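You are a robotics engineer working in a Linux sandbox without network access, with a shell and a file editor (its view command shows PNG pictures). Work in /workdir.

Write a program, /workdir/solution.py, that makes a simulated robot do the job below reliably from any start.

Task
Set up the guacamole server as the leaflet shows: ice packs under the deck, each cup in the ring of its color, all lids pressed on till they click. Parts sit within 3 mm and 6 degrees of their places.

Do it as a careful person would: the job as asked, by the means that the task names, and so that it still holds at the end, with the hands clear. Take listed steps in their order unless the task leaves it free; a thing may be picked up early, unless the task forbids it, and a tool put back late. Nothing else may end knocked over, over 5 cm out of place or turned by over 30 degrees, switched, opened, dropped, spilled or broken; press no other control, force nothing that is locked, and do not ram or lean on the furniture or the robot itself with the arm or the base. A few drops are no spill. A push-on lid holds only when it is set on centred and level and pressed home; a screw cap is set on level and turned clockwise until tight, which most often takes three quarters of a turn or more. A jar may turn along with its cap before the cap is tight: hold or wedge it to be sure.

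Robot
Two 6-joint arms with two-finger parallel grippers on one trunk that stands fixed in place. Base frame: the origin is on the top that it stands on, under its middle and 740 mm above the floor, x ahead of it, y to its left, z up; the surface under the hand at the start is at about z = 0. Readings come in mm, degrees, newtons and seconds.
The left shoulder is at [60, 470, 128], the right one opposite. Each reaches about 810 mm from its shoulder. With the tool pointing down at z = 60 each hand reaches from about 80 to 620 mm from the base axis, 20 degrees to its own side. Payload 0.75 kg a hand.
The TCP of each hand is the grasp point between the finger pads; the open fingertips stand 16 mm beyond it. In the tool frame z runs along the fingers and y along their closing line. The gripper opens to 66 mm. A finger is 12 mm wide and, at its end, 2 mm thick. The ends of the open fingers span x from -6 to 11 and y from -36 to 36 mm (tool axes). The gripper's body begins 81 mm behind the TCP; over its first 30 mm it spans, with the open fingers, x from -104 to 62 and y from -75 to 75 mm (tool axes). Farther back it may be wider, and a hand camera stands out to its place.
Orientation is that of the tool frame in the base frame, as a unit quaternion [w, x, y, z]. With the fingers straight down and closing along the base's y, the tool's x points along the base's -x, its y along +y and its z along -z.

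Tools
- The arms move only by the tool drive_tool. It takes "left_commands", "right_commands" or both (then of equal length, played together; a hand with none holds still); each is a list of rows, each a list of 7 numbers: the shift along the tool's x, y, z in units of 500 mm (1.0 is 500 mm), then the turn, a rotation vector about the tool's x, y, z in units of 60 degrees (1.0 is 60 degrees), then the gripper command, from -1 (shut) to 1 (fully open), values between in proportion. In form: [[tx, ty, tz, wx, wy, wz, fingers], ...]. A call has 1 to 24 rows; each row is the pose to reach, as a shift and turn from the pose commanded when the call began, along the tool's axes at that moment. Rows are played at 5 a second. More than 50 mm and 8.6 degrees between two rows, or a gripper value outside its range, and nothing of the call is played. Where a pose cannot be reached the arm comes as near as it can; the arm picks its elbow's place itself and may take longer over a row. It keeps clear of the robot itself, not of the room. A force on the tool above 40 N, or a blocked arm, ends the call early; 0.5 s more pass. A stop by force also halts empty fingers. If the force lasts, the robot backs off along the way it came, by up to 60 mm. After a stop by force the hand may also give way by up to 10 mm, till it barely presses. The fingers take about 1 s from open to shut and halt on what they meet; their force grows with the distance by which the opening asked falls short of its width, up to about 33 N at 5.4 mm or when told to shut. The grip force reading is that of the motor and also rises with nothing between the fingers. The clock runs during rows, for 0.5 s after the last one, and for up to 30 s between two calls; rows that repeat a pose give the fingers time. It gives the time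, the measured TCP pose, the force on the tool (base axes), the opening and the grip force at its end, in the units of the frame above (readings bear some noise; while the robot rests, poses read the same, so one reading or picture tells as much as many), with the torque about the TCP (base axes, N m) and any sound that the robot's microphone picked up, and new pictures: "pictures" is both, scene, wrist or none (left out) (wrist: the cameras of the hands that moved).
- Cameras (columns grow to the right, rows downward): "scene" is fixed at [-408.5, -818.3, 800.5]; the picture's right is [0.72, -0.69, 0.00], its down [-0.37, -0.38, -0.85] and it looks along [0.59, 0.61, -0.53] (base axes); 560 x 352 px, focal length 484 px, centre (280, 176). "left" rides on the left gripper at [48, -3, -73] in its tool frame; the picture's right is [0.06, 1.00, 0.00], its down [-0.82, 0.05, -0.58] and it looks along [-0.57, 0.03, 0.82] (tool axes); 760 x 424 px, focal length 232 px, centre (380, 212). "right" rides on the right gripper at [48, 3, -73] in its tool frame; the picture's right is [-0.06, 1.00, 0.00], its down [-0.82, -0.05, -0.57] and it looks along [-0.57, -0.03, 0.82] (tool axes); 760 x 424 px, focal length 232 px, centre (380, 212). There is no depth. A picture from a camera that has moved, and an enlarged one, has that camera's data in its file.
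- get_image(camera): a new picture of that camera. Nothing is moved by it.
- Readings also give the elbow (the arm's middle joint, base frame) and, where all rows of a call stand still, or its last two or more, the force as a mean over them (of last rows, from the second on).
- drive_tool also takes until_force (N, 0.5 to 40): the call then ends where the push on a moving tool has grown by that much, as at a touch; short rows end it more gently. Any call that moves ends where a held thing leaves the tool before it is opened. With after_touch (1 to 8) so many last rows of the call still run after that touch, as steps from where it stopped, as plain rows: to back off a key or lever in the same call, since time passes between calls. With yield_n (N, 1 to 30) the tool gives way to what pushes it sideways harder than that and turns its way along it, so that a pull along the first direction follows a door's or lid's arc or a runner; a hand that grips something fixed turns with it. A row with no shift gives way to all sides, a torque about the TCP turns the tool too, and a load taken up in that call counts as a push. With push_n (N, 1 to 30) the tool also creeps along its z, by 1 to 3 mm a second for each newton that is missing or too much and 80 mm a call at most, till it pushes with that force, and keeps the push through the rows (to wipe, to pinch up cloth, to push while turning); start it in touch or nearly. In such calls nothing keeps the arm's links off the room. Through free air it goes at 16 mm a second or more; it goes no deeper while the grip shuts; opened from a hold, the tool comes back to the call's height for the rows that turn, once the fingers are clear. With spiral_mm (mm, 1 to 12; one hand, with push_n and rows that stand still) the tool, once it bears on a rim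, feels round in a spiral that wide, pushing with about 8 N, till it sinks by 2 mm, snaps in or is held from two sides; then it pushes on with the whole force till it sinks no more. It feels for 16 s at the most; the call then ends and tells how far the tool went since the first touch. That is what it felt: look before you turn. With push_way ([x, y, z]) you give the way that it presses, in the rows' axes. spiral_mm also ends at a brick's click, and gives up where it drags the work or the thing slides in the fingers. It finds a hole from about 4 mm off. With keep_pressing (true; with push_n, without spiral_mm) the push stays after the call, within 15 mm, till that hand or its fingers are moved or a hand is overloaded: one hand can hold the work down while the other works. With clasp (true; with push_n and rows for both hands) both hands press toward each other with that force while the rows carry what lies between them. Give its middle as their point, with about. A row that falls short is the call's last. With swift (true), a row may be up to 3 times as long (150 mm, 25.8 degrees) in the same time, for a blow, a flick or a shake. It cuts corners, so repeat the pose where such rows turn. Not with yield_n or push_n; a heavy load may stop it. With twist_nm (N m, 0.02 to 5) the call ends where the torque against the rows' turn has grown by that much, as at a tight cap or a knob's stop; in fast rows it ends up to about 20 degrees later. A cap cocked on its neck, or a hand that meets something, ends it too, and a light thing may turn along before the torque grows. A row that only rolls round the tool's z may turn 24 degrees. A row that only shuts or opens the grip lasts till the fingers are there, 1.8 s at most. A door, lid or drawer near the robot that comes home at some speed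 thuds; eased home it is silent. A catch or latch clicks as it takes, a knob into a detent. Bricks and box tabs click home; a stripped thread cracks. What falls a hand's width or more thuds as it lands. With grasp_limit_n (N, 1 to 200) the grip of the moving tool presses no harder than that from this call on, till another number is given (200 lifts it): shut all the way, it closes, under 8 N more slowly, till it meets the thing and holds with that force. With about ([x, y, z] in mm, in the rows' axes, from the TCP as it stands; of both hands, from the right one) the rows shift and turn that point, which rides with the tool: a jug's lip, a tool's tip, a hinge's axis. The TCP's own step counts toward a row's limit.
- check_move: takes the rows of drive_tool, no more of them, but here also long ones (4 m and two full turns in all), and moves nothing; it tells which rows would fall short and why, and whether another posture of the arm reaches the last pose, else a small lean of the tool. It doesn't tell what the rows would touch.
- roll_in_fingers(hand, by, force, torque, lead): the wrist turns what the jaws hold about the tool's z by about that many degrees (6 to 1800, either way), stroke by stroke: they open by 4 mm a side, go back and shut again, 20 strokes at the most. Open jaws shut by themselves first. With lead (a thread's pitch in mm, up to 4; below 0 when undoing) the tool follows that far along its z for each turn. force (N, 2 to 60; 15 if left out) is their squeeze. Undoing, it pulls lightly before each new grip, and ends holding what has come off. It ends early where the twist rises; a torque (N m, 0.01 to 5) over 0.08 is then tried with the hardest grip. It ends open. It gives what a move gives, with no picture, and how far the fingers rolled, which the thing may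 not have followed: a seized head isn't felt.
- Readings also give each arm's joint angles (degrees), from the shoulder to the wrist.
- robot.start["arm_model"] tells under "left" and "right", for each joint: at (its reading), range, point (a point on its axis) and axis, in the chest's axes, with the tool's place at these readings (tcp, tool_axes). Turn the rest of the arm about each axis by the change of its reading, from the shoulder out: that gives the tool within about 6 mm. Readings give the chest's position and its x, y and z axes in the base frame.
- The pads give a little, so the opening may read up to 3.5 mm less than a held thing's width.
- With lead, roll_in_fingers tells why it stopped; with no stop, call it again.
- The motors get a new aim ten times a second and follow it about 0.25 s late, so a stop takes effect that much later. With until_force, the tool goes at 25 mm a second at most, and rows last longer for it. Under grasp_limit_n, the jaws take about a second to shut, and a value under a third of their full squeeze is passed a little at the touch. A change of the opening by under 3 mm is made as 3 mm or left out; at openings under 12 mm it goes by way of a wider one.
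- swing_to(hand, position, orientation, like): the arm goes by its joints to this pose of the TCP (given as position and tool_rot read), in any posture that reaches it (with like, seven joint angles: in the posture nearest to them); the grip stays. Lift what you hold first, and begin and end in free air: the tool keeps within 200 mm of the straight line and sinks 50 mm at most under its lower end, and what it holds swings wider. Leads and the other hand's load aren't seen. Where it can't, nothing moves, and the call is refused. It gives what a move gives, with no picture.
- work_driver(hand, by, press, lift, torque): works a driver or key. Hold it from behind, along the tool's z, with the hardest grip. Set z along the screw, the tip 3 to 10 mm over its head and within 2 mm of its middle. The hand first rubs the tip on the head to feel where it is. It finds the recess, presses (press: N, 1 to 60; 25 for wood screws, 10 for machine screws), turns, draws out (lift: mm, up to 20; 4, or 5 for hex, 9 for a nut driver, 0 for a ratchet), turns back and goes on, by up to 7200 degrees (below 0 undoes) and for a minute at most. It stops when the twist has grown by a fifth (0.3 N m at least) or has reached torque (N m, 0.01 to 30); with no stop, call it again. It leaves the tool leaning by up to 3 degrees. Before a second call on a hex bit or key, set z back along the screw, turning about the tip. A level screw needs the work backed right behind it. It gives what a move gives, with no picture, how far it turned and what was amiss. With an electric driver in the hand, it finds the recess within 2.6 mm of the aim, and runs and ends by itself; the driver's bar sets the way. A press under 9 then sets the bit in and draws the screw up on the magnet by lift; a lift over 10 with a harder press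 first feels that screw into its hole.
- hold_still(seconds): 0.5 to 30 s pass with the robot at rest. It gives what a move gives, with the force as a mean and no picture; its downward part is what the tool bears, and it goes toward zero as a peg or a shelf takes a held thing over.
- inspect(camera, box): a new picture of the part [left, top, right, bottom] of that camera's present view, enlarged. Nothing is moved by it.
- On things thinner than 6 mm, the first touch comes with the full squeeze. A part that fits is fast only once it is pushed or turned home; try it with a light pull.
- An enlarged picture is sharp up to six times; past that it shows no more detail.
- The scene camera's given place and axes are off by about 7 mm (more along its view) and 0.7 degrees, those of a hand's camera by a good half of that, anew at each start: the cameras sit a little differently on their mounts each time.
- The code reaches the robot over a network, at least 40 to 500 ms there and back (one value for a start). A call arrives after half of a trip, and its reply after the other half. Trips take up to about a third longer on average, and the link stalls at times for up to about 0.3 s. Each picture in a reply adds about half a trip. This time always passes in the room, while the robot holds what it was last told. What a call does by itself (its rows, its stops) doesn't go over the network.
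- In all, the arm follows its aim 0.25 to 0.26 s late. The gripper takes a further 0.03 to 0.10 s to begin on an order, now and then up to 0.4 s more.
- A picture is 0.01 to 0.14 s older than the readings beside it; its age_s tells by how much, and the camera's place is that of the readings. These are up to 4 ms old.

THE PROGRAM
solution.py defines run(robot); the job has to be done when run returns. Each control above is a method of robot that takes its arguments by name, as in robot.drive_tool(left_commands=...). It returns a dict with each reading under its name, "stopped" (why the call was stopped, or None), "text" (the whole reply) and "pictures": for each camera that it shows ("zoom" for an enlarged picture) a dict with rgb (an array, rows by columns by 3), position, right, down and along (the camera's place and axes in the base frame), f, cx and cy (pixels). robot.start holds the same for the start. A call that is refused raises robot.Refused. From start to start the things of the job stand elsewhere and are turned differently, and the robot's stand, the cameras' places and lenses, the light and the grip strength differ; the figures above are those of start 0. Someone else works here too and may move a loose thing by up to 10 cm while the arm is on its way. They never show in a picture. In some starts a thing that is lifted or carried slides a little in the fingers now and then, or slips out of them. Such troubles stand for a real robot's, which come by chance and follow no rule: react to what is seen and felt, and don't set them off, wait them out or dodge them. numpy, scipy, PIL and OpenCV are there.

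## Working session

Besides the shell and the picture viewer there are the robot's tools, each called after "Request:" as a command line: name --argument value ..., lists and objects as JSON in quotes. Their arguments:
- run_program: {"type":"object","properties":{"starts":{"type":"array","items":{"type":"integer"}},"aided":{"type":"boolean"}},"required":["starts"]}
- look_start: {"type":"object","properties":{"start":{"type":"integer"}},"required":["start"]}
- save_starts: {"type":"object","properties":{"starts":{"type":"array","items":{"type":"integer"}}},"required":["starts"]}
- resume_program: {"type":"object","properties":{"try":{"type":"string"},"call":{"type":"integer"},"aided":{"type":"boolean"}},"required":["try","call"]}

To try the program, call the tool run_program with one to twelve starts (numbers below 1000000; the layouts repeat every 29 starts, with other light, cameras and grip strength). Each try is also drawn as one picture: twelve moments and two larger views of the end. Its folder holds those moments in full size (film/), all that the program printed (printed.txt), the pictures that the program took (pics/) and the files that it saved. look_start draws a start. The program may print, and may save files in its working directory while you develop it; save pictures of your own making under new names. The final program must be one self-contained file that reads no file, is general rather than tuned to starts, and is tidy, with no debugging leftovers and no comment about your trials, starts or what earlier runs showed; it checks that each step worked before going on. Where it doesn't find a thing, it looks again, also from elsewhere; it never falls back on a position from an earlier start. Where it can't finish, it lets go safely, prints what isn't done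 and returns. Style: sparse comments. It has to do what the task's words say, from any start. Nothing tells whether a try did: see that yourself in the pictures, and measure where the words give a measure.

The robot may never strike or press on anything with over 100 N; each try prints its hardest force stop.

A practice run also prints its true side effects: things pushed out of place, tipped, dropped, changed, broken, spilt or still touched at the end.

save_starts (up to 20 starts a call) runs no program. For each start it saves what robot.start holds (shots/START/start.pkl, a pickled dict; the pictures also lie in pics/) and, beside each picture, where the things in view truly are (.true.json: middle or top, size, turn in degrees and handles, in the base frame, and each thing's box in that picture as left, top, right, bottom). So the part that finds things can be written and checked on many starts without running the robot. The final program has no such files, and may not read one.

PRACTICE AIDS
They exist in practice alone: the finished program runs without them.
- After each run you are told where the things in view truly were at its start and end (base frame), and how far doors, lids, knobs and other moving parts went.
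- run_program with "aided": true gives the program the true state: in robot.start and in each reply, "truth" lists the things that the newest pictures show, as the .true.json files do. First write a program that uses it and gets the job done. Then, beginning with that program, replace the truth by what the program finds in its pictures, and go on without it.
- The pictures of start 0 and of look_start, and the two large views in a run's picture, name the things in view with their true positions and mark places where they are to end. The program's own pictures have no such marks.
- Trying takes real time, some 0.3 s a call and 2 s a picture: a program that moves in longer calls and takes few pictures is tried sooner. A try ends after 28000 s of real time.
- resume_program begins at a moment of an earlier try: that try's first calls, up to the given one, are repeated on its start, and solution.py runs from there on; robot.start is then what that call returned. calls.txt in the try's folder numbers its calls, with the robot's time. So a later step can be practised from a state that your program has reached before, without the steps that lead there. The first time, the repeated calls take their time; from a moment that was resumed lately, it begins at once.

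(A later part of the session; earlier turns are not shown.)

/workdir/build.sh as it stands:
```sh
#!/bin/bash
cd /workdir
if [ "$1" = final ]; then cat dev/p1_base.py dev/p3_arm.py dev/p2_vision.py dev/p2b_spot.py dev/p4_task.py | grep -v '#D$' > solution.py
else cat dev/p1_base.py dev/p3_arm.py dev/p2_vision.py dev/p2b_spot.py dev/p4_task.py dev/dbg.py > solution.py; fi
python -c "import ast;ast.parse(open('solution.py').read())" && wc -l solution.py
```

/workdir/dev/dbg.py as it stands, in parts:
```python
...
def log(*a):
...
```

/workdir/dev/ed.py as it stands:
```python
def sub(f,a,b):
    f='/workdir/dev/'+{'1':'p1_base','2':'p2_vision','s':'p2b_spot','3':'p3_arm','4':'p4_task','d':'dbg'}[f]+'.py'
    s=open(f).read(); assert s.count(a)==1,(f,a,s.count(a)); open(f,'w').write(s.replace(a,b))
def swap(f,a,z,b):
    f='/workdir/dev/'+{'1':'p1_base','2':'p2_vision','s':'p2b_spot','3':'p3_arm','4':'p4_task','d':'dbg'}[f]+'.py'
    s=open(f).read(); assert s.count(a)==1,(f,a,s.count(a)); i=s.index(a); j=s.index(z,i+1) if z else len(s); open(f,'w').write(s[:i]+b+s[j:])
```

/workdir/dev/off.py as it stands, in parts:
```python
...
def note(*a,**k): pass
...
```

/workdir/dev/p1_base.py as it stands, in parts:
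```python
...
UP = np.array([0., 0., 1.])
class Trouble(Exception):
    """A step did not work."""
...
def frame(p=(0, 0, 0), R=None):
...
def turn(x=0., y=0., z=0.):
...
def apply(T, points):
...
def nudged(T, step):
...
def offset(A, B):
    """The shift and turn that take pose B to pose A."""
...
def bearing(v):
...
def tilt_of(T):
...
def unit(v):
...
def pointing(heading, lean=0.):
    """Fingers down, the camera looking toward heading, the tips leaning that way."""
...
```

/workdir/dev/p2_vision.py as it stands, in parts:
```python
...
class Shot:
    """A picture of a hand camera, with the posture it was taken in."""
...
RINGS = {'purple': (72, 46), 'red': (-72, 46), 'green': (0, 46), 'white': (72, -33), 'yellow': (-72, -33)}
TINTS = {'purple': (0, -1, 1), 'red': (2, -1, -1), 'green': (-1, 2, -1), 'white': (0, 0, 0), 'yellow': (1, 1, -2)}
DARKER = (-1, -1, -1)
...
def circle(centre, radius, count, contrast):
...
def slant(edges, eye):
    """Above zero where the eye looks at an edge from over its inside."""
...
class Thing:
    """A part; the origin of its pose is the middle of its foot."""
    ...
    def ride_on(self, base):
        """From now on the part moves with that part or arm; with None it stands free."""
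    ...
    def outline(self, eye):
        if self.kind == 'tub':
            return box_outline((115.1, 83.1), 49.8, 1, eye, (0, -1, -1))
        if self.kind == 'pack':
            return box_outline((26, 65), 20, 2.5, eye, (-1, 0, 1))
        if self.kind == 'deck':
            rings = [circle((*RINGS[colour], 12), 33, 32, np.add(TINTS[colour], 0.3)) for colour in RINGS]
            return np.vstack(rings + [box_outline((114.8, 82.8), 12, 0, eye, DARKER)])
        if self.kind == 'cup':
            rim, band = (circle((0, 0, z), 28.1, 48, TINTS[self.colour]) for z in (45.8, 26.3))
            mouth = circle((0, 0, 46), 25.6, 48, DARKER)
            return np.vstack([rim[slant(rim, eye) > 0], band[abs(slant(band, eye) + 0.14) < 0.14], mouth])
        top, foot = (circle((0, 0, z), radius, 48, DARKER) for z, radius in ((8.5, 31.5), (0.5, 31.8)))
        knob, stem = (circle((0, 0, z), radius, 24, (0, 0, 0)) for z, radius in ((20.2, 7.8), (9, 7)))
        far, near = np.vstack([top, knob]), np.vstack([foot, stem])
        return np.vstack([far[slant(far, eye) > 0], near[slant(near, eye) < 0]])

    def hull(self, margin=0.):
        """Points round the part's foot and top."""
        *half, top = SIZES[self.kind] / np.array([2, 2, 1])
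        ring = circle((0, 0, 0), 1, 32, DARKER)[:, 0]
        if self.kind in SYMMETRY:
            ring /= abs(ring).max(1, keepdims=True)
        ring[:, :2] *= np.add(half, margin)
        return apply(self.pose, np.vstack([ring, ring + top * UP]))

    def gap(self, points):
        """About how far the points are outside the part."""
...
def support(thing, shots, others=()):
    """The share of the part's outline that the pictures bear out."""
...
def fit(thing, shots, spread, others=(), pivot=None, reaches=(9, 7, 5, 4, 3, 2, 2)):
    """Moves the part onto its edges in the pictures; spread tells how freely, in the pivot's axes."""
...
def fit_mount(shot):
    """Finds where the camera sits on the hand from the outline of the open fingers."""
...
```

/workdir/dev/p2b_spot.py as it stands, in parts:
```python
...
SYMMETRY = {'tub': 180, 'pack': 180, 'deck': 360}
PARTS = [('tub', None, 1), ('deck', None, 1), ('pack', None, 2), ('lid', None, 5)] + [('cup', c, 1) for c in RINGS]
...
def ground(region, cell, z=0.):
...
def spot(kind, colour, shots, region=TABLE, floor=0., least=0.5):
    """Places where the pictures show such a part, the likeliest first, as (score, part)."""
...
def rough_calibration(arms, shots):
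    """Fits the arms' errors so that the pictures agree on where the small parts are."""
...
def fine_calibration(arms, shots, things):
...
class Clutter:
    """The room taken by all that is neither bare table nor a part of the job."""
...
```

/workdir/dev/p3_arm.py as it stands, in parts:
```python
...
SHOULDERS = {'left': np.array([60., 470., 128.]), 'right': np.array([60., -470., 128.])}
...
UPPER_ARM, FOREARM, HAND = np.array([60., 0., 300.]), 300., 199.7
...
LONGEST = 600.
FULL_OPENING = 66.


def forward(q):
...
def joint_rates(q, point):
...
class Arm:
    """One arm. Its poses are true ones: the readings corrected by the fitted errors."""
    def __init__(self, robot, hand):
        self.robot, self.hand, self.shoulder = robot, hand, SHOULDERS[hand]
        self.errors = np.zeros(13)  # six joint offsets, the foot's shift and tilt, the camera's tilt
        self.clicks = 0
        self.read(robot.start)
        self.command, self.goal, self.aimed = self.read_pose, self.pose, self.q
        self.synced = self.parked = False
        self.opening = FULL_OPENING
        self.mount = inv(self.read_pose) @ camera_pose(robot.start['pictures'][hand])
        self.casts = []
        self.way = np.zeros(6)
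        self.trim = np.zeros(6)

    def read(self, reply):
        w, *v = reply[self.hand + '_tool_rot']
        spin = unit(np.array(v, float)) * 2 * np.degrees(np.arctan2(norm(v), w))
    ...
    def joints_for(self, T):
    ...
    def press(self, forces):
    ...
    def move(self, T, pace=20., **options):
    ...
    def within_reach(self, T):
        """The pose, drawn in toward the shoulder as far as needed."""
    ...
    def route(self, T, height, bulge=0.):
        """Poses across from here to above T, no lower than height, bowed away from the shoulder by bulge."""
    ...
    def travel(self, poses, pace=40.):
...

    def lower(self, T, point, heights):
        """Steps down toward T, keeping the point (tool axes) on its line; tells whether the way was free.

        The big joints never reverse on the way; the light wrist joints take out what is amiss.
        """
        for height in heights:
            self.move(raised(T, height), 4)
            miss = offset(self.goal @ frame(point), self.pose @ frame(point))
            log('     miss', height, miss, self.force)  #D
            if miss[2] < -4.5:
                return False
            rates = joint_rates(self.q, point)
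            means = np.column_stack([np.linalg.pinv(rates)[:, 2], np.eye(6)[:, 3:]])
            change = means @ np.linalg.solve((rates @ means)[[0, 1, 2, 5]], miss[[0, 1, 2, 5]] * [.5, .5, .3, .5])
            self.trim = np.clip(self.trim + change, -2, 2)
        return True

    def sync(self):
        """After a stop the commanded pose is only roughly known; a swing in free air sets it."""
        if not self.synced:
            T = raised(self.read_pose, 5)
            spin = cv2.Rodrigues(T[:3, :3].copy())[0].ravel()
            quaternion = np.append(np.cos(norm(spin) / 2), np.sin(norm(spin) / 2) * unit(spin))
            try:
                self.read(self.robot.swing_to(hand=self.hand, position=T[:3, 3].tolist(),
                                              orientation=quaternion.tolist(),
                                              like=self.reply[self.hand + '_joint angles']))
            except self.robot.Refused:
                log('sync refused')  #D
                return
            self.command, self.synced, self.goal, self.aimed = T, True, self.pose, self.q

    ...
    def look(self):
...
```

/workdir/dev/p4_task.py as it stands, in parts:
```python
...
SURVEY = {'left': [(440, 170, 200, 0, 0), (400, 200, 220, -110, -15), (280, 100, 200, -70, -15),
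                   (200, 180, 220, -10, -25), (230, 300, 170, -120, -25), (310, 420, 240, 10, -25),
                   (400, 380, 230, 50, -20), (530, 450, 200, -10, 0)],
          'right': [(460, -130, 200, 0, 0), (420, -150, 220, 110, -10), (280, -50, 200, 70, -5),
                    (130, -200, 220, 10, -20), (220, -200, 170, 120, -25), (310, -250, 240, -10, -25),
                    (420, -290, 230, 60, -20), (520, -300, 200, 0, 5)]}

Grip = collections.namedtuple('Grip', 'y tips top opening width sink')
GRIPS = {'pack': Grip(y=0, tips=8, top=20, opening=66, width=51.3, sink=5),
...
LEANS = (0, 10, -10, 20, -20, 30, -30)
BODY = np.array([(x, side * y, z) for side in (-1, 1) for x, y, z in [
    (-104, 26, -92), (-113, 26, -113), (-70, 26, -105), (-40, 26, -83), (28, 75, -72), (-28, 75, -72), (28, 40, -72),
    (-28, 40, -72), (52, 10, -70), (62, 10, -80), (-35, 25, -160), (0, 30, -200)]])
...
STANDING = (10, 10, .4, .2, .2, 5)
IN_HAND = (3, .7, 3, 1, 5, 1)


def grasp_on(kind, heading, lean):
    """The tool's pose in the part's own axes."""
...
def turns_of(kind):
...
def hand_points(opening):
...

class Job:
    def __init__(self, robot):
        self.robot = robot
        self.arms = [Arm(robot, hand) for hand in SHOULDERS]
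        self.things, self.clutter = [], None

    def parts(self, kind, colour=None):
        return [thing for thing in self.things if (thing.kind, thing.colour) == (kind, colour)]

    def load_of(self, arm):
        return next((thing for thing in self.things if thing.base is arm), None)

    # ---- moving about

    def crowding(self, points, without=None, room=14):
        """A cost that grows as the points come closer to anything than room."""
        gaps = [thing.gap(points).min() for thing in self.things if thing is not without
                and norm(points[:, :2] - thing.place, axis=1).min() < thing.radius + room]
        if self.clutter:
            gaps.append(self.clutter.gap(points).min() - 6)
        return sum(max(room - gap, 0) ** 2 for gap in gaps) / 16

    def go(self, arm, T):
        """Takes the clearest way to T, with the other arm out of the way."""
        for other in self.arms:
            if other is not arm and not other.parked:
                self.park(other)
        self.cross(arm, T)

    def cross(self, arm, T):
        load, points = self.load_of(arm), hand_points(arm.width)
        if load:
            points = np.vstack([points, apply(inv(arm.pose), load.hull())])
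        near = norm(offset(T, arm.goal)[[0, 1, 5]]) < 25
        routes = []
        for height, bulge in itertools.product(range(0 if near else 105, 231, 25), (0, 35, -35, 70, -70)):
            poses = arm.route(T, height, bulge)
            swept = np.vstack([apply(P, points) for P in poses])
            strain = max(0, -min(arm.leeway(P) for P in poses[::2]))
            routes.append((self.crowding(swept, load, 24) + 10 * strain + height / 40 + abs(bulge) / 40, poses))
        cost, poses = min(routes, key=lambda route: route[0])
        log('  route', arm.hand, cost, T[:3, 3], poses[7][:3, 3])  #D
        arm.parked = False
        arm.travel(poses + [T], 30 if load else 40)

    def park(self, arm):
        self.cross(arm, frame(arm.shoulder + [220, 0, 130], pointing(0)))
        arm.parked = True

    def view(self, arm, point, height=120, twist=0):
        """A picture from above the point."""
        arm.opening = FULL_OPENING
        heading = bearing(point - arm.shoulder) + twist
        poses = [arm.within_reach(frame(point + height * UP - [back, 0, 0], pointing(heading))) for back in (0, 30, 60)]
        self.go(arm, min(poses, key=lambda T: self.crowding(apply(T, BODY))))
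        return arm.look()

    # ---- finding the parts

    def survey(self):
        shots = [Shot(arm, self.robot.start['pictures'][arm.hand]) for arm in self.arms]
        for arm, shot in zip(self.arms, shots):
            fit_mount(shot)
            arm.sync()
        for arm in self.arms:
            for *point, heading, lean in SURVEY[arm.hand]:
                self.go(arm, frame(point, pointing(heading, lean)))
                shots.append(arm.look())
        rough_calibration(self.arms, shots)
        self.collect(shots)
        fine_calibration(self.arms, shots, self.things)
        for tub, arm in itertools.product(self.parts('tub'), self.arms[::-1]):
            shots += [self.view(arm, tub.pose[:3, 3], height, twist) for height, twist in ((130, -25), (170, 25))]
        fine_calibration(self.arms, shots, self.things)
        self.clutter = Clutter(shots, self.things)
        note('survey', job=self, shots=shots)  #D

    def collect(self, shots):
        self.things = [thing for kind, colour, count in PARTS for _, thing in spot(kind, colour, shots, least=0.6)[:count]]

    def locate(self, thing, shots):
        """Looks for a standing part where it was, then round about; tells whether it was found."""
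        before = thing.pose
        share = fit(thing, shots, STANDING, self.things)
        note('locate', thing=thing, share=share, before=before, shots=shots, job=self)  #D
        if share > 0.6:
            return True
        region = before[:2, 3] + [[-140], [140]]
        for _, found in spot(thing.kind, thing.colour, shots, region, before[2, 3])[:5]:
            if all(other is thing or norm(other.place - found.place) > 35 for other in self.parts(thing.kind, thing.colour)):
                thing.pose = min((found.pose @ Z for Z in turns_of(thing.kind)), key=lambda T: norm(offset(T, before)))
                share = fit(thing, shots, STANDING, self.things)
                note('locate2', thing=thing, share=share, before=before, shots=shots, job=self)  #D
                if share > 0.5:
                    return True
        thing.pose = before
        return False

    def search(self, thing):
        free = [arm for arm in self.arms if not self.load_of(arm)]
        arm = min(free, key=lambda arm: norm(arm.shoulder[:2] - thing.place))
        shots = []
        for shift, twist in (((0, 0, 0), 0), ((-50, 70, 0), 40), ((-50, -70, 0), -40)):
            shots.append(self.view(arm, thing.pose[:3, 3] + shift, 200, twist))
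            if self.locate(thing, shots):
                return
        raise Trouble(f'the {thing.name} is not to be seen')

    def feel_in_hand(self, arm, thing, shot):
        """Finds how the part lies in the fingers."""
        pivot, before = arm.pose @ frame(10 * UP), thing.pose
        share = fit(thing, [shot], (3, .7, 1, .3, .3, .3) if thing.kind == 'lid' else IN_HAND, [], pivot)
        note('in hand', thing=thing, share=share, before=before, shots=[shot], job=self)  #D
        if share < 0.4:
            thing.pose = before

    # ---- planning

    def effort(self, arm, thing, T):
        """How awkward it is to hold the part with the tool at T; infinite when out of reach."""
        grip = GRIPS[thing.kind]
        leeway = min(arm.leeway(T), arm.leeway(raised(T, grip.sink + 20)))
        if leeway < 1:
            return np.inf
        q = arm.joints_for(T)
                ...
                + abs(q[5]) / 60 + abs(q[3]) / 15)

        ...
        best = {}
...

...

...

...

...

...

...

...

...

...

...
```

```bash
cd /workdir && python - <<'E'
exec(open('dev/ed.py').read())
swap('2',"        if self.kind == 'cup':\n            rim","    def hull",'''        if self.kind == 'cup':
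            tint = np.multiply(TINTS[self.colour], 3)
            arcs = [(45.8, 28.4, tint, 0, 9), (26.3, 28.4, tint, -0.28, 0), (1, 19.8, tint, -9, -0.45),
                    (46, 25.7, DARKER, -9, 0.7)]
        else:  # a lid is clear but for its knob
            arcs = [(20.4, 8.05, (0, 0, 0), -9, 9), (9, 7, (0, 0, 0), -9, -0.35)]
        circles = [(circle((0, 0, z), radius, 48, contrast), low, high) for z, radius, contrast, low, high in arcs]
        return np.vstack([edges[(slant(edges, eye) > low) & (slant(edges, eye) < high)] for edges, low, high in circles])

''')
swap('3',"    def lower(","    def sync",'''    def above(self, T, height):
        """The pose that high over T. A stretched arm swings up from the shoulder, which tilts the tool a little."""
        wrist = T[:3, 3] - HAND * T[:3, 2] - self.shoulder
        excess = norm(wrist[:2]) - np.sqrt(max(norm(wrist), 545) ** 2 - (wrist[2] + height) ** 2)
        spin = np.degrees(max(excess, 0) / HAND) * unit(np.cross(wrist, UP))
        return nudged(T @ frame(self.tip), np.append(height * UP, spin)) @ frame(-self.tip)

    def lift(self, height):
        self.move(self.above(self.goal, height), 10)

    def lower(self, T, heights):
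        """Steps down toward T, keeping the tip on its line; tells whether the way was free.

        The big joints never reverse on the way; the light wrist joints take out what is amiss.
        """
        for height in heights:
            self.move(self.above(T, height), 4)
            miss = offset(self.goal @ frame(self.tip), self.pose @ frame(self.tip))
            log('     miss', height, miss, self.force)  #D
            if miss[2] < (-2.5 if self.force[2] > 12 else -8):
                return False
            rising = self.joints_for(self.above(T, height + 1)) - self.joints_for(self.goal)
            means = np.column_stack([rising, np.eye(6)[:, 3:]])
            effects = (joint_rates(self.q, self.tip) @ means)[[0, 1, 2, 5]]
            self.trim = np.clip(self.trim + means @ np.linalg.solve(effects, miss[[0, 1, 2, 5]] * [.5, .5, .3, .5]), -2, 2)
        return True

''')
sub('3',"""        self.trim = np.zeros(6)

    def read""","""        self.trim = np.zeros(6)
        self.tip = PADS  # the point that is steered, in the tool's axes

    def read""")
sub('3',"FULL_OPENING = 66.\n","FULL_OPENING = 66.\nPADS = 10 * UP\n")
E
grep -h 'SITS\| down ' runs/020*/log.txt | grep -v 'SITS lid' | python -c "
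import sys,re,numpy as np
np.set_printoptions(precision=2,suppress=True,linewidth=200)
R={}
for l in sys.stdin:
    w=l.split();k=(w[2],'cup' if ' cup' in l else w[3]);R.setdefault(k,[]).append([float(x) for x in re.findall(r'-?\d+\.?\d*',l)][2:])
for k,v in sorted(R.items()): v=np.array(v);print(k,len(v),v.min(0),v.max(0))
"; grep -h ' base \| locate tub\| locate deck' runs/020*/log.txt | awk '{print $3,$4,$5}' | sort | uniq -c | sort -k4 -n | head -12
```

```text
('SITS', 'cup') 20 [ 0.73 -0.63 -1.2  -1.55 -1.18 -0.37 -0.22] [0.98 0.93 1.84 0.36 1.44 1.18 0.12]
('SITS', 'deck') 4 [ 1.   -0.14 -0.62  0.55 -0.17 -0.06 -0.05] [ 1.    1.29  0.34  0.93  0.05 -0.01  0.01]
('SITS', 'pack') 8 [ 0.81 -1.52 -1.68 -1.46 -0.92 -0.46 -0.47] [ 1.    1.73  0.08 -0.4   1.91  0.74  0.11]
('down', 'cup') 21 [ -0.5  -0.6  -0.8  -0.5  -0.2  -0.3  -6.5 -14.5   3.5] [ 0.7  0.7  4.2  0.3  0.7  0.2  4.6  9.5 15.1]
('down', 'deck') 4 [-0.  -0.8  0.3 -0.  -0.2 -0.1 -2.  -6.1 10.5] [ 0.7 -0.   2.7  0.1  0.2  0.1  2.4  4.6 13.8]
('down', 'lid') 20 [ -2.2  -1.9  -0.5  -0.4  -0.5  -0.5  -5.8 -11.1   2.3] [ 1.2  0.7  2.3  0.5  0.2  0.4  3.4  7.1 14.7]
('down', 'pack') 8 [ -0.9  -0.8  -0.6  -0.6  -0.3  -0.3   0.6 -14.    7.8] [ 0.7  0.5  0.6  0.1  0.9  0.8  5.8 -0.6 14.9]
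      2 base deck 0.84
      2 base deck 0.85
      1 base tub 0.87
      1 locate deck 0.87
      3 base deck 0.87
      3 base deck 0.88
      1 locate tub 0.89
      3 base deck 0.89
      2 locate deck 0.9
      5 base deck 0.9
      1 base deck 0.91
      2 locate deck 0.91
```

```bash
cd /workdir && python - <<'E'
exec(open('dev/ed.py').read())
swap('4',"Grip = coll","LEANS =",'''# where along the part and how high the fingertips hold it, its top, the fingers' opening before and
# on it, how far it sinks into its seat, and how freely it may shift and turn in the fingers
Grip = collections.namedtuple('Grip', 'y tips top opening width sink play')
GRIPS = {'pack': Grip(0, 8, 20, 66, 51.3, 5, (3, .7, 3, 1, 5, 1)),
         'deck': Grip(-19, 15, 35, 40, 11.6, 8, (3, .7, 3, 1, 5, 1)),
         'cup': Grip(0, 31, 46, 66, 55.6, 26, (3, .7, 2, 1, 3, 1)),
         'lid': Grip(0, 10.3, 21, 40, 14.3, 7, (3, .7, 1, .3, .3, .3))}
''')
sub('4',"IN_HAND = (3, .7, 3, 1, 5, 1)\n","ANYHOW = (5, 5, 5, 5, 5, 5)\n")
swap('4',"class Job:",None,'''class Job:
    def __init__(self, robot):
        self.robot = robot
        self.arms = [Arm(robot, hand) for hand in SHOULDERS]
        self.things, self.done, self.clutter = [], [], None

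    def parts(self, kind, colour=None):
        return [thing for thing in self.things if (thing.kind, thing.colour) == (kind, colour)]

    def load_of(self, arm):
        return next((thing for thing in self.things if thing.base is arm), None)

    # ---- moving about

    def crowding(self, points, without=None, room=14):
        """A cost that grows as the points come closer to anything than room."""
        gaps = [thing.gap(points).min() for thing in self.things if thing is not without
                and norm(points[:, :2] - thing.place, axis=1).min() < thing.radius + room]
        if self.clutter:
            gaps.append(self.clutter.gap(points).min() - 6)
        return sum(max(room - gap, 0) ** 2 for gap in gaps) / 16

    def go(self, arm, T):
        """Takes the clearest way to T, with the other arm out of the way."""
        for other in self.arms:
            if other is not arm:
                self.park(other)
        self.cross(arm, T)

    def cross(self, arm, T):
        load, points = self.load_of(arm), hand_points(max(arm.width, arm.opening))
        if load:
            points = np.vstack([points, apply(inv(arm.pose), load.hull())])
        near = norm(offset(T, arm.goal)[[0, 1, 5]]) < 25
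        routes = []
        for height, bulge in itertools.product(range(0 if near else 105, 231, 25), (0, 35, -35, 70, -70)):
            poses = arm.route(T, height, bulge)
            swept = np.vstack([apply(P, points) for P in poses])
            strain = max(0, -min(arm.leeway(P) for P in poses[::2]))
            cost = self.crowding(swept, load, 8 if near else 24) + 10 * strain + height / 40 + abs(bulge) / 40
            routes.append((cost, poses))
        cost, poses = min(routes, key=lambda route: route[0])
        log('  route', arm.hand, cost, T[:3, 3], poses[7][:3, 3], 'ODD' * int(cost > 25))  #D
        arm.parked = False
        arm.travel(poses + [T], 30 if load else 40)

    def park(self, arm):
        if not arm.parked:
            R = turn(z=-arm.q[0]) @ arm.goal[:3, :3] if self.load_of(arm) else pointing(0)
            self.cross(arm, frame(arm.shoulder + [240, 0, 130], R))
            arm.parked = True

    def view(self, arm, point, height=120, twist=0):
        """A picture from above the point."""
        arm.opening = FULL_OPENING
        heading = bearing(point - arm.shoulder) + twist
        poses = [arm.within_reach(frame(point + height * UP - [back, 0, 0], pointing(heading))) for back in (0, 30, 60)]
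        self.go(arm, min(poses, key=lambda T: self.crowding(apply(T, BODY))))
        return arm.look()

    # ---- finding the parts

    def sweep(self, twist=0):
        shots = []
        for arm in self.arms:
            if not self.load_of(arm):
                arm.opening = FULL_OPENING
                for *point, heading, lean in SURVEY[arm.hand]:
                    self.go(arm, frame(point, pointing(heading + twist, lean)))
                    shots.append(arm.look())
        return shots

    def collect(self, shots, least):
        """Adds the parts that are still missing."""
        for kind, colour, count in PARTS:
            for _, thing in spot(kind, colour, shots, least=least) if len(self.parts(kind, colour)) < count else []:
                if len(self.parts(kind, colour)) < count and all(norm(t.place - thing.place) > 45 for t in self.things):
                    self.things.append(thing)

    def survey(self):
        """Finds the parts and, from their pictures, the errors of the arms' readings."""
        shots = [Shot(arm, self.robot.start['pictures'][arm.hand]) for arm in self.arms]
        for arm, shot in zip(self.arms, shots):
            fit_mount(shot)
            arm.sync()
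        for twist, least in ((0, 0.6), (25, 0.5), (-25, 0.4)):
            fresh = self.sweep(twist)
            shots += fresh
            if not self.things:
                rough_calibration(self.arms, shots)
            self.collect(fresh if twist else shots, least)
            fine_calibration(self.arms, shots, self.things)
            self.things = [thing for thing in self.things if support(thing, fresh, self.things) > 0.4]
            missing = [f'{colour or "a"} {kind}' for kind, colour, count in PARTS if len(self.parts(kind, colour)) < count]
            if not missing:
                break
            log('ODD missing', missing)  #D
        else:
            raise Trouble('not found: ' + ', '.join(missing))
        for tub, arm in itertools.product(self.parts('tub'), self.arms[::-1]):
            shots += [self.view(arm, tub.pose[:3, 3], height, twist) for height, twist in ((130, -25), (170, 25))]
        fine_calibration(self.arms, shots, self.things)
        self.clutter = Clutter(shots, self.things)
        note('survey', job=self, shots=shots)  #D

    def locate(self, thing, shots, floors=()):
        """Looks for a part where it was, then round about on the table and these floors; tells whether it is found."""
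        def guesses():
            yield before
            for floor in (0, *floors):
                for _, found in spot(thing.kind, thing.colour, shots, before[:2, 3] + [[-170], [170]], floor)[:5]:
                    if all(norm(twin.place - found.place) > 40 for twin in twins):
                        yield min((found.pose @ Z for Z in turns_of(thing.kind)), key=lambda T: norm(offset(T, before)))

        before = thing.pose
        twins = [other for other in self.parts(thing.kind, thing.colour) if other is not thing]
        for guess in guesses():
            for spread in (STANDING, ANYHOW)[:len(shots)]:
                thing.pose = guess
                share = fit(thing, shots, spread, self.things)
                note('locate' if guess is before else 'locate2', thing=thing, share=share, before=before, job=self)  #D
                if share > 0.6:
                    return True
        thing.pose = before
        return False

    def search(self, thing):
        """Looks for a part from several sides with a free hand, at last all over the table."""
        free = [arm for arm in self.arms if not self.load_of(arm)]
        arm = min(free, key=lambda arm: abs(norm(arm.shoulder[:2] - thing.place) - 350))
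        inward, shots = unit(np.append([300, 0] - thing.place, 0)), []
        for aside in (0, 60, -60):
            point = np.append(thing.place, 0) + turn(z=aside) @ inward * abs(aside)
            shots.append(self.view(arm, point, 210, aside * 0.7))
            if len(shots) > 1 and self.locate(thing, shots, (30, 55, 75)):
                return
        shots = self.sweep()
        for _, found in spot(thing.kind, thing.colour, shots):
            if all(other is thing or norm(other.place - found.place) > 45 for other in self.things):
                if fit(found, shots, STANDING) > 0.5:
                    thing.pose = found.pose
                    return
        raise Trouble(f'the {thing.name} is not to be seen')

    def see_in_hand(self, arm, thing, shot):
        """Finds how the part lies in the fingers."""
        grip, before = GRIPS[thing.kind], thing.pose
        if not self.holds_on(arm):
            raise Trouble(f'the {thing.name} slipped out')
        share = fit(thing, [shot], grip.play, pivot=arm.pose @ frame(PADS), reaches=(18, 13, 9, 6, 4, 3, 2, 2))
        note('in hand', thing=thing, share=share, before=before, job=self)  #D
        if share < 0.35:
            thing.pose = before
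        arm.tip = thing.on_base[:3, 3]

    def holds_on(self, arm):
        load = self.load_of(arm)
        return load and arm.width > GRIPS[load.kind].width - 5

    # ---- planning

    def effort(self, arm, thing, T):
        """How awkward it is to hold the part with the tool at T; infinite when out of reach."""
        leeway = arm.leeway(T)
        if leeway < 3:
            return np.inf
        q = arm.joints_for(T)
        return (self.crowding(apply(T, hand_points(GRIPS[thing.kind].opening)), thing) + max(14 - leeway, 0) / 2
                + max(56 - q[2], 0) / 6 + abs(q[5]) / 60 + abs(q[3]) / 15)

    def holds(self, thing, poses):
        """For each arm and way to hold the part in one of the poses: the least effort and the grasp."""
        best = {}
        for pose, arm, lean in itertools.product(poses, self.arms, LEANS):
            if norm(pose[:2, 3] - arm.shoulder[:2]) < 620 + 3.5 * abs(lean):
                for heading in (90, -90) if thing.kind in SYMMETRY else range(0, 360, 15):
                    grasp = grasp_on(thing.kind, heading, lean)
                    cost = self.effort(arm, thing, pose @ grasp) + (lean / 18) ** 2
                    key = arm, lean, heading if thing.kind == 'deck' else 0
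                    if cost < best.get(key, [np.inf])[0]:
                        best[key] = cost, grasp
        return best

    def free_spots(self, thing, region):
        ghost, spots = Thing(thing.kind, frame()), []
        yaws = range(0, SYMMETRY.get(thing.kind, 1), 30)
        for point, yaw in itertools.product(ground(region, 30).reshape(-1, 3), yaws):
            ghost.pose = flat(*point, yaw)
            points = np.vstack([ghost.hull(), ghost.hull(-20)]) * [1, 1, 0] + 9 * UP
            inside = any(abs(apply(inv(t.pose), point)[:2] / [115, 83]).max() < 1 for t in self.things
                         if t.kind in ('tub', 'deck') and t is not thing)
            if not inside and self.crowding(points, thing, 16) == 0:
                spots.append(ghost.pose)
        return spots

    def plan(self, thing, targets):
        """The arm, the grasp, and a spot on the table if the part has to be taken anew from there."""
        def link(picks, puts):
            return min([(picks[key][0] + puts[key][0], key[0], picks[key][1]) for key in picks if key in puts],
                       key=lambda way: way[0], default=(np.inf, None, None))

        picks, puts = self.holds(thing, [thing.pose]), self.holds(thing, targets)
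        ways = [(*link(picks, puts), None)]
        if ways[0][0] > 14 + sum(min([cost for cost, _ in end.values()], default=0) for end in (picks, puts)):
            spots = self.free_spots(thing, [[90, -210], [520, 211]])
            for pose in sorted(spots, key=lambda T: max(norm(T[:3, 3] - arm.shoulder) for arm in self.arms))[:40]:
                middle = self.holds(thing, [pose])
                cost, arm, grasp = link(picks, middle)
                ways.append((cost + link(middle, puts)[0] + 12, arm, grasp, pose))
        cost, *way = min(ways, key=lambda way: way[0])
        log('plan', thing.name, thing.place, 'direct', ways[0][0], 'best', cost, 'ODD' * int(cost > 30), way[0] and way[0].hand, way[0] and 180 - tilt_of(way[1]), way[2] is not None and way[2][:2, 3])  #D
        if cost == np.inf:
            raise Trouble(f'the {thing.name} or its place is out of reach')
        return way

    # ---- handling

    def pick(self, thing, targets):
        """Picks the part up; returns the arm and the spot for a handover, if any."""
        grip = GRIPS[thing.kind]
        clear = grip.top - grip.tips
        whole_in_view = frame((20 * (thing.kind == 'pack'), 0, 0))
        for _ in range(5):
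            arm, grasp, handover = self.plan(thing, targets)
            before, arm.opening = thing.pose, grip.opening
            self.go(arm, arm.within_reach(arm.above(before @ grasp, clear + 42) @ whole_in_view))
            if not self.locate(thing, [arm.look()]):
                self.search(thing)
            if norm(offset(thing.pose, before)) < 10:
                break
        else:
            raise Trouble(f'the {thing.name} does not stay put')
        self.go(arm, arm.above(thing.pose @ grasp, clear + 34))
        if not arm.lower(thing.pose @ grasp, (clear + 18, clear + 6, 4, 0)):
            raise Trouble(f'the fingers met something above the {thing.name}')
        arm.grip(0, 6)
        log('gripped', thing.name, arm.width, offset(arm.pose, thing.pose @ grasp))  #D
        if abs(arm.width - grip.width) > 3.5:
            raise Trouble(f'the fingers missed the {thing.name}')
        thing.ride_on(arm)
        thing.on_base = frame((thing.on_base @ grasp)[:3, 3] * [1, 0, 1]) @ inv(grasp)
        arm.tip = thing.on_base[:3, 3]
        arm.lift(grip.sink + 30)
        self.see_in_hand(arm, thing, arm.look())
        return arm, handover

    def best_pose(self, arm, thing, poses):
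        """The pose, of these and their like, that the held part is easiest brought to."""
        cost, pose = min(((self.effort(arm, thing, T @ Z @ inv(thing.on_base)), T @ Z) for T in poses
                          for Z in turns_of(thing.kind)), key=lambda way: way[0], default=(np.inf, None))
        if cost == np.inf:
            raise Trouble(f'the {thing.name} cannot be brought there as it is held')
        return pose

    def release(self, arm, thing, pose):
        arm.press([0])
        thing.ride_on(None)
        thing.pose, arm.tip = pose, PADS
        arm.grip(min(FULL_OPENING, arm.width + 10), 4)
        arm.lift(26)

    def set_down(self, arm, thing, spots):
        pose = self.best_pose(arm, thing, spots)
        T = pose @ inv(thing.on_base)
        self.go(arm, arm.above(T, 35))
        arm.lower(T, (20, 8, 0))
        arm.press([3, 3])
        self.release(arm, thing, pose)

    def seat(self, arm, thing, base, seats):
        """Lowers the held part into its seat on the base, again and again until it goes all the way."""
        grip, clicks = GRIPS[thing.kind], arm.clicks
        for k in range(8):
            before = base.pose
            seat = inv(before) @ self.best_pose(arm, thing, [before @ S for S in seats])
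            self.go(arm, arm.above(before @ seat @ inv(thing.on_base), grip.sink + 32))
            shot = arm.look()
            self.see_in_hand(arm, thing, shot)
            if not self.locate(base, [shot]):
                self.search(base)
                self.go(arm, arm.above(before @ seat @ inv(thing.on_base), grip.sink + 32))
            if norm(offset(base.pose, before)) > 8:
                continue
            T = frame(turn(z=137 * k) @ [1.3 * (k > 1), 0, 0]) @ base.pose @ seat @ inv(thing.on_base)
            if arm.lower(T, [h for h in grip.sink + np.array([19, 11, 5, -8]) if h > 0]):
                arm.move(T, 4)
                arm.press([3, 5, 5])
                note('down', thing=thing, arm=arm, T=T)  #D
                if self.click_on(arm, T, clicks) if thing.kind == 'lid' else offset(arm.pose, T)[2] < 2.2 + 1.5 * k:
                    return self.release(arm, thing, base.pose @ seat)
            arm.move(arm.above(T, grip.sink + 16), 10)
        raise Trouble(f'the {thing.name} does not go into its place')

    def click_on(self, arm, T, clicks):
        """Presses a lid that has sunk over the rim harder and harder; tells whether it clicked."""
        try:
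            for force in range(10, 34, 3):
                if arm.clicks == clicks and norm(arm.force) < 34 and offset(arm.pose, T)[2] < (5 if force > 10 else 9):
                    arm.press([force - 1.5, force, force])
                    log('  press', force, offset(arm.pose, T), arm.force)  #D
            arm.press([8, 3])
        except Trouble:
            if arm.clicks == clicks:
                raise
        return arm.clicks > clicks

    def sits(self, arm, thing, base, seats):
        """Checks by sight that the part is in its seat; in doubt it looks from other sides too."""
        shots, before = [], thing.pose
        for twist in (0, 50, -50):
            shots.append(self.view(arm, apply(before, GRIPS[thing.kind].top * UP), 110, twist))
            if thing.kind != 'deck':
                self.locate(base, shots)
            thing.pose = before
            share = fit(thing, shots, (5, 5, 1, .2, .2, .2) if thing.kind == 'lid' else ANYHOW, self.things)
            note('sits', thing=thing, share=share, before=before, job=self)  #D
            seat = base.pose @ seats[0]
            aside, rise = norm(thing.place - seat[:2, 3]), thing.hull()[:32, 2].max() - seat[2, 3]
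            log('SITS', thing.name, share, aside, rise, 'ODD' * (len(shots) > 1))  #D
            if share > 0.5 and aside < 2.6 and rise < 2.3:
                thing.pose = before if thing.kind != 'deck' else thing.pose
                return True
        return False

    def back_off(self, arm):
        """Lifts the hand and empties it: what it still holds is set on a free spot."""
        thing = self.load_of(arm)
        if self.holds_on(arm):
            arm.lift(20)
            arm.sync()
            spots = self.free_spots(thing, np.clip(thing.place + [[-400], [400]], [90, -400], [480, 520]))
            spots.sort(key=lambda T: norm(T[:2, 3] - thing.place) / 2 + abs(norm(T[:3, 3] - arm.shoulder) - 400))
            self.set_down(arm, thing, spots[:30])
        elif not arm.parked:
            if thing:
                thing.ride_on(None)
                thing.pose, arm.tip = flat(*thing.place, 0, bearing(thing.pose[:3, 0])), PADS
            arm.grip(min(arm.width + 20, FULL_OPENING))
            arm.lift(40)
            arm.sync()

    def recover(self):
        for arm in self.arms:
            for _ in range(3):
                try:
                    self.back_off(arm)
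                    break
                except Trouble as trouble:
                    print('While backing off:', trouble)

    def install(self, kind, colour, base, seats):
        """Brings a loose part of that kind into one of the seats on the base."""
        thing = min((part for part in self.parts(kind, colour) if part not in self.done),
                    key=lambda part: norm(part.place - (base.pose @ seats[0])[:2, 3]))
        for _ in range(8):
            try:
                arm, handover = self.pick(thing, [base.pose @ S for S in seats])
                if handover is not None:
                    self.set_down(arm, thing, [handover])
                    continue
                self.seat(arm, thing, base, seats)
                if self.sits(arm, thing, base, seats):
                    self.done.append(thing)
                    return thing
                print(f'The {thing.name} does not sit right yet.')
            except Trouble as trouble:
                print('Trying again:', trouble)
                log('TROUBLE', trouble)  #D
                self.recover()
        raise Trouble(f'the {thing.name} could not be put in its place')

    def assemble(self):
        tub = self.parts('tub')[0]
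        for bay in sorted((flat(x, 0, 6) for x in (-55, 55)), key=lambda S: (tub.pose @ S)[1, 3]):
            self.install('pack', None, tub, [bay]).ride_on(tub)
        labels_in_front = [S for S in (flat(0, 0, 43, yaw) for yaw in (0, 180)) if (tub.pose @ S)[0, 1] > -0.4]
        deck = self.install('deck', None, tub, labels_in_front)
        tub.ride_on(deck)
        for colour, ring in RINGS.items():
            self.install('cup', colour, deck, [flat(*ring, -15)]).ride_on(deck)
        for ring in sorted(RINGS.values(), key=lambda ring: -apply(deck.pose, (*ring, 0))[1]):
            self.install('lid', None, deck, [flat(*ring, 24)]).ride_on(deck)


def run(robot):
    job = Job(robot)
    try:
        job.survey()
        job.assemble()
        print('The server is set up.')
    except Trouble as trouble:
        print('Not done:', trouble)
    for arm in job.arms:
        job.park(arm)
''')
E
./build.sh
```

```text
1323 solution.py
```

Request:
run_program --starts '[5,8,12,15,22]' --aided true

```text
start 5: the program ran to its end; ended at 959 s after 496 calls; force stops 0; side effects: none; picture: runs/021_start5/film.png
truly, at the start (base frame, mm): ice tub middle [313.0, -19.0, 25.0], turned -91.0 degrees; ice pack middle [433.0, 256.0, 10.0], turned -119.0 degrees; ice pack middle [464.0, 116.0, 10.0], turned 7.0 degrees; cup deck middle [169.0, 265.0, 18.0], turned -157.0 degrees; green cup middle [85.0, -196.0, 23.0], turned -126.0 degrees; red cup middle [148.0, -333.0, 23.0], turned -53.0 degrees; purple cup middle [474.0, -417.0, 23.0], turned -163.0 degrees; yellow cup middle [340.0, -221.0, 23.0], turned -18.0 degrees; white cup middle [424.0, -306.0, 23.0], turned 101.0 degrees; cup lid middle [129.0, -67.0, 11.0], turned -161.0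 degrees; cup lid middle [263.0, -335.0, 11.0], turned -118.0 degrees; cup lid middle [455.0, -196.0, 11.0], turned -117.0 degrees; cup lid middle [514.0, -303.0, 11.0], turned 11.0 degrees; cup lid middle [446.0, -45.0, 11.0], turned -90.0 degrees; guacamole server leaflet middle [633.0, -21.0, 133.0], turned -91.0 degrees; tall glass middle [427.0, -498.0, 45.0], turned -90.0 degrees
truly, at the end (base frame, mm): ice tub middle [313.0, -18.0, 25.0], turned -91.0 degrees; cup deck middle [313.0, -17.0, 61.0], turned -91.0 degrees; green cup middle [358.0, -17.0, 51.0], turned -157.0 degrees; red cup middle [361.0, 55.0, 51.0], turned 139.0 degrees; purple cup middle [357.0, -89.0, 51.0], turned -151.0 degrees; yellow cup middle [282.0, 55.0, 51.0], turned 14.0 degrees; white cup middle [278.0, -88.0, 51.0], turned 148.0 degrees; cup lid middle [361.0, 55.0, 78.0], turned -160.0 degrees; cup lid middle [278.0, -88.0, 78.0], turned -88.0 degrees; cup lid middle [358.0, -17.0, 78.0], turned -108.0 degrees; cup lid middle [357.0, -89.0, 78.0], turned 71.0 degrees; cup lid middle [282.0, 55.0, 78.0], turned -33.0 degrees; pit collar middle [342.0, -493.0, 12.0], turned -90.0 degrees; tall glass middle [342.0, -580.0, 45.0], turned -90.0 degrees; pit collar middle [254.0, -493.0, 12.0], turned -90.0 degrees; tall glass middle [427.0, -498.0, 45.0], turned -90.0 degrees
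The pack does not sit right yet.
The server is set up.

start 8: the program ran to its end; ended at 778 s after 374 calls; force stops 0; side effects: none; picture: runs/021_start8/film.png
truly, at the start (base frame, mm): ice tub middle [320.0, 179.0, 25.0], turned -91.0 degrees; ice pack middle [576.0, 466.0, 10.0], turned 162.0 degrees; ice pack middle [431.0, 381.0, 10.0], turned 14.0 degrees; cup deck middle [262.0, 462.0, 18.0], turned 84.0 degrees; green cup middle [366.0, 2.0, 23.0], turned -99.0 degrees; red cup middle [58.0, -111.0, 23.0], turned -52.0 degrees; purple cup middle [478.0, -35.0, 23.0], turned -55.0 degrees; yellow cup middle [476.0, 63.0, 23.0], turned 33.0 degrees; white cup middle [379.0, -199.0, 23.0], turned 76.0 degrees; cup lid middle [277.0, 3.0, 11.0], turned -78.0 degrees; cup lid middle [126.0, 145.0, 11.0], turned -34.0 degrees; cup lid middle [129.0, -255.0, 11.0], turned 71.0 degrees; cup lid middle [511.0, -191.0, 11.0], turned 167.0 degrees; cup lid middle [256.0, -130.0, 11.0], turned 47.0 degrees; pit collar middle [254.0, -293.0, 12.0], turned -90.0 degrees; pit collar middle [342.0, -293.0, 12.0], turned -90.0 degrees
truly, at the end (base frame, mm): ice tub middle [320.0, 180.0, 25.0], turned -91.0 degrees; cup deck middle [320.0, 181.0, 61.0], turned -91.0 degrees; green cup middle [365.0, 179.0, 51.0], turned -100.0 degrees; red cup middle [367.0, 251.0, 51.0], turned -9.0 degrees; purple cup middle [365.0, 109.0, 51.0], turned -58.0 degrees; yellow cup middle [289.0, 254.0, 51.0], turned 139.0 degrees; white cup middle [286.0, 110.0, 51.0], turned -90.0 degrees; cup lid middle [367.0, 251.0, 78.0], turned -20.0 degrees; cup lid middle [289.0, 254.0, 78.0], turned -6.0 degrees; cup lid middle [365.0, 109.0, 78.0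], turned -80.0 degrees; cup lid middle [286.0, 110.0, 78.0], turned -146.0 degrees; cup lid middle [365.0, 179.0, 78.0], turned 76.0 degrees; tall glass middle [342.0, -380.0, 45.0], turned -90.0 degrees; sprouting rack middle [317.0, -570.0, 41.0], turned -90.0 degrees; pit collar middle [254.0, -380.0, 12.0], turned -90.0 degrees; tall glass middle [427.0, -380.0, 45.0], turned -90.0 degrees
The server is set up.

start 12: the program ran to its end; ended at 692 s after 385 calls; force stops 0; side effects: none; picture: runs/021_start12/film.png
truly, at the start (base frame, mm): ice tub middle [321.0, 260.0, 25.0], turned -91.0 degrees; ice pack middle [597.0, 599.0, 10.0], turned -164.0 degrees; ice pack middle [470.0, 427.0, 10.0], turned -159.0 degrees; cup deck middle [259.0, 540.0, 18.0], turned -71.0 degrees; green cup middle [281.0, 88.0, 23.0], turned 2.0 degrees; red cup middle [119.0, 156.0, 23.0], turned 137.0 degrees; purple cup middle [396.0, -106.0, 23.0], turned -97.0 degrees; yellow cup middle [458.0, 154.0, 23.0], turned 15.0 degrees; white cup middle [150.0, -73.0, 23.0], turned 6.0 degrees; cup lid middle [154.0, 344.0, 11.0], turned 121.0 degrees; cup lid middle [279.0, -34.0, 11.0], turned 140.0 degrees; cup lid middle [392.0, -4.0, 11.0], turned 143.0 degrees; cup lid middle [562.0, -22.0, 11.0], turned 162.0 degrees; cup lid middle [459.0, 296.0, 11.0], turned -87.0 degrees; sprouting rack middle [317.0, -470.0, 41.0], turned -90.0 degrees; tall glass middle [427.0, -280.0, 45.0], turned -90.0 degrees
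truly, at the end (base frame, mm): ice tub middle [321.0, 260.0, 25.0], turned -91.0 degrees; cup deck middle [321.0, 259.0, 61.0], turned -91.0 degrees; green cup middle [367.0, 259.0, 51.0], turned -133.0 degrees; red cup middle [368.0, 330.0, 51.0], turned -164.0 degrees; purple cup middle [365.0, 186.0, 51.0], turned -83.0 degrees; yellow cup middle [291.0, 332.0, 51.0], turned -13.0 degrees; white cup middle [286.0, 188.0, 51.0], turned 21.0 degrees; cup lid middle [291.0, 332.0, 78.0], turned 152.0 degrees; cup lid middle [286.0, 188.0, 78.0], turned 154.0 degrees; cup lid middle [367.0, 259.0, 78.0], turned 157.0 degrees; cup lid middle [365.0, 186.0, 78.0], turned -169.0 degrees; cup lid middle [368.0, 330.0, 78.0], turned 169.0 degrees; sprouting rack middle [317.0, -470.0, 41.0], turned -90.0 degrees; tall glass middle [342.0, -280.0, 45.0], turned -90.0 degrees; pit collar middle [254.0, -280.0, 12.0], turned -90.0 degrees; tall glass middle [427.0, -280.0, 45.0], turned -90.0 degrees
The server is set up.

start 15: the program ran to its end; ended at 741 s after 392 calls; force stops 0; side effects: none; picture: runs/021_start15/film.png
truly, at the start (base frame, mm): ice tub middle [235.0, -111.0, 25.0], turned 1.0 degrees; ice pack middle [450.0, 265.0, 10.0], turned -13.0 degrees; ice pack middle [431.0, 89.0, 10.0], turned -113.0 degrees; cup deck middle [251.0, 318.0, 18.0], turned 24.0 degrees; green cup middle [29.0, -182.0, 23.0], turned 4.0 degrees; red cup middle [339.0, -407.0, 23.0], turned 172.0 degrees; purple cup middle [553.0, -317.0, 23.0], turned 113.0 degrees; yellow cup middle [650.0, -349.0, 23.0], turned 16.0 degrees; white cup middle [417.0, -294.0, 23.0], turned -80.0 degrees; cup lid middle [451.0, -113.0, 11.0], turned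 114.0 degrees; cup lid middle [305.0, -246.0, 11.0], turned -86.0 degrees; cup lid middle [205.0, -346.0, 11.0], turned 18.0 degrees; cup lid middle [447.0, -416.0, 11.0], turned -101.0 degrees; cup lid middle [203.0, 96.0, 11.0], turned -59.0 degrees; tall glass middle [427.0, -498.0, 45.0], turned -90.0 degrees; guacamole server leaflet middle [635.0, -11.0, 133.0], turned -91.0 degrees
truly, at the end (base frame, mm): ice tub middle [235.0, -111.0, 25.0], turned 1.0 degrees; cup deck middle [235.0, -111.0, 61.0], turned 1.0 degrees; green cup middle [236.0, -66.0, 51.0], turned -56.0 degrees; red cup middle [163.0, -67.0, 51.0], turned 173.0 degrees; purple cup middle [307.0, -64.0, 51.0], turned 156.0 degrees; yellow cup middle [165.0, -146.0, 51.0], turned 32.0 degrees; white cup middle [307.0, -142.0, 51.0], turned -52.0 degrees; cup lid middle [307.0, -64.0, 78.0], turned -137.0 degrees; cup lid middle [163.0, -67.0, 78.0], turned -84.0 degrees; cup lid middle [307.0, -142.0, 78.0], turned 18.0 degrees; cup lid middle [165.0, -146.0, 78.0], turned -69.0 degrees; cup lid middle [236.0, -66.0, 78.0], turned -57.0 degrees; tall glass middle [342.0, -580.0, 45.0], turned -90.0 degrees; pit collar middle [342.0, -493.0, 12.0], turned -90.0 degrees; pit collar middle [254.0, -493.0, 12.0], turned -90.0 degrees; tall glass middle [427.0, -498.0, 45.0], turned -90.0 degrees
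The server is set up.

start 22: the program ran to its end; ended at 856 s after 380 calls; force stops 0; side effects: none; picture: runs/021_start22/film.png
truly, at the start (base frame, mm): ice tub middle [191.0, 138.0, 25.0], turned 169.0 degrees; ice pack middle [447.0, 404.0, 10.0], turned 9.0 degrees; ice pack middle [446.0, 255.0, 10.0], turned 0.0 degrees; cup deck middle [285.0, 420.0, 18.0], turned -74.0 degrees; green cup middle [253.0, -89.0, 23.0], turned 98.0 degrees; red cup middle [360.0, -310.0, 23.0], turned -69.0 degrees; purple cup middle [538.0, -196.0, 23.0], turned -54.0 degrees; yellow cup middle [460.0, -43.0, 23.0], turned -92.0 degrees; white cup middle [362.0, -214.0, 23.0], turned -123.0 degrees; cup lid middle [111.0, -95.0, 11.0], turned -61.0 degrees; cup lid middle [359.0, -68.0, 11.0], turned -68.0 degrees; cup lid middle [115.0, -201.0, 11.0], turned -157.0 degrees; cup lid middle [466.0, -318.0, 11.0], turned 133.0 degrees; cup lid middle [420.0, 65.0, 11.0], turned -58.0 degrees; guacamole server leaflet middle [624.0, 137.0, 133.0], turned -94.0 degrees; pit collar middle [254.0, -393.0, 12.0], turned -90.0 degrees
truly, at the end (base frame, mm): ice tub middle [191.0, 139.0, 25.0], turned 168.0 degrees; ice pack middle [138.0, 151.0, 16.0], turned -12.0 degrees; cup deck middle [191.0, 139.0, 61.0], turned 169.0 degrees; green cup middle [181.0, 93.0, 51.0], turned 42.0 degrees; red cup middle [254.0, 79.0, 51.0], turned 71.0 degrees; purple cup middle [112.0, 107.0, 51.0], turned 44.0 degrees; yellow cup middle [269.0, 157.0, 51.0], turned -27.0 degrees; white cup middle [13.0, 289.0, 27.0], turned -33.0 degrees; cup lid middle [37.0, 299.0, 34.0], turned -87.0 degrees; cup lid middle [112.0, 107.0, 78.0], turned -33.0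 degrees; cup lid middle [181.0, 93.0, 78.0], turned -141.0 degrees; cup lid middle [254.0, 79.0, 78.0], turned -88.0 degrees; cup lid middle [269.0, 157.0, 78.0], turned -66.0 degrees; tall glass middle [342.0, -480.0, 45.0], turned -90.0 degrees; pit collar middle [254.0, -480.0, 12.0], turned -90.0 degrees; tall glass middle [427.0, -480.0, 45.0], turned -90.0 degrees
The server is set up.
```

```bash
cd /workdir; python dev/sum.py 021 | head -90
```

```text
== 021_start5 The pack does not sit right yet.
The server is set up. | packs [(0, 0, 0, 0), (1, 0, 0, 0)] snaps 5 downs [5, 1, 5, 5] relays 0 maxF 26 [496 958s] cpu 62.65
[42 86s] ODD missing ['purple cup']
[82 196s] ODD missing ['purple cup']
[131 314s] survey err [1.1 0.7 1.4 0.8 1.3 0.5 1.5 1.6 1.8 1.5 1.8 0.5 0.3 4. ]
[143 344s] TRUE SLIDE pack [ 1.5 1.4 14.3] tilt 2 [313.0, -73.0, 54.0] w 51.5
[175 401s] TRUE SLIDE pack [ 3.7 0.6 14.1] tilt 2 [317.0, 39.0, 53.0] w 51.5
[196 434s] SITS pack 0.96 4.29 6.37 ODD
[199 441s] SITS pack 0.91 4.19 6.44 ODD
[199 441s] plan pack [312.41 34.04] direct 31.24 best 31.24 ODD left 20.0 False
[362 730s] sits yellow cup 0.68 [-3. -5.1 2. -6.5 4.9 0. ] err [-2.4 -3. 1.9] tilt 0 8.4
[364 734s] SITS yellow cup 0.66 2.65 2.19 ODD
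[367 741s] SITS yellow cup 0.64 2.47 2.08 ODD
== 021_start8 The server is set up. | packs [(0, -1, 0, 0), (-1, 1, 0, 0)] snaps 5 downs [2, 1, 5, 5] relays 0 maxF 25 [374 778s] cpu 41.51
[51 139s] plan pack [434.18 384.83] direct 42.76 best 42.76 ODD left 10.0 False
[148 340s] route left 26.91 [ 61.97 -108.92 104.98] [225.81 -32.22 144.33] ODD
[158 359s] route left 34.67 [369.66 254.56 134.14] [241.89 9.36 155. ] ODD
== 021_start12 The server is set up. | packs [(0, -1, 0, 0), (0, 0, 0, 0)] snaps 5 downs [2, 1, 5, 5] relays 1 maxF 25 [385 692s] cpu 44.4
[51 123s] plan pack [482.17 425.17] direct 45.44 best 45.44 ODD left 10.0 False
== 021_start15 The server is set up. | packs [(-1, 1, 0, 0), (-1, -1, 0, 0)] snaps 5 downs [2, 1, 6, 5] relays 1 maxF 26 [392 740s] cpu 42.5
[74 172s] sits pack 1.0 [ 1.2 -1.1 -3.2 -0.8 -0.2 -0.3] err [-0. -1.6 -3. ] tilt 0 0.8
[74 172s] plan pack [444.57 268.36] direct 49.53 best 41.84 ODD left 20.0 [300. 60.]
[129 285s] TRUE SLIDE deck [19.9 0.2 11.8] tilt 4 [233.0, -109.0, 93.0] w 11.5
[242 480s] plan yellow cup [ 648.24 -346.25] direct 44.85 best 44.85 ODD right 10.0 False
== 021_start22 The server is set up. | packs [(-1, 1, 0, 0), (-1, -1, 0, 0)] snaps 5 downs [2, 1, 5, 5] relays 0 maxF 26 [380 856s] cpu 42.04
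[158 388s] TRUE SLIDE red cup [ 2.9 -0.4 22.6] tilt 4 [253.0, 77.0, 98.0] w 55.7
[170 411s] SITS red cup 0.65 3.49 2.58 ODD
[173 418s] SITS red cup 0.74 1.33 1.58 ODD
[223 533s] plan yellow cup [463.87 -45.02] direct 37.04 best 37.04 ODD right 30.0 False
[257 609s] route left 36.96 [130. 182.84 132.7 ] [132.62 -25.65 130. ] ODD
[322 738s] TEXT heard: thud
[323 740s] route right 31.64 [109.55 65.87 197.82] [111.58 86.06 159.31] ODD
[325 743s] route right 89.56 [ 116.39 -203.23 80.15] [122.13 0.72 138.98] ODD
[364 826s] TRUE SLIDE lid [ 3.6 -0.9 17.2] tilt 4 [253.0, 78.0, 116.0] w 14.3
```

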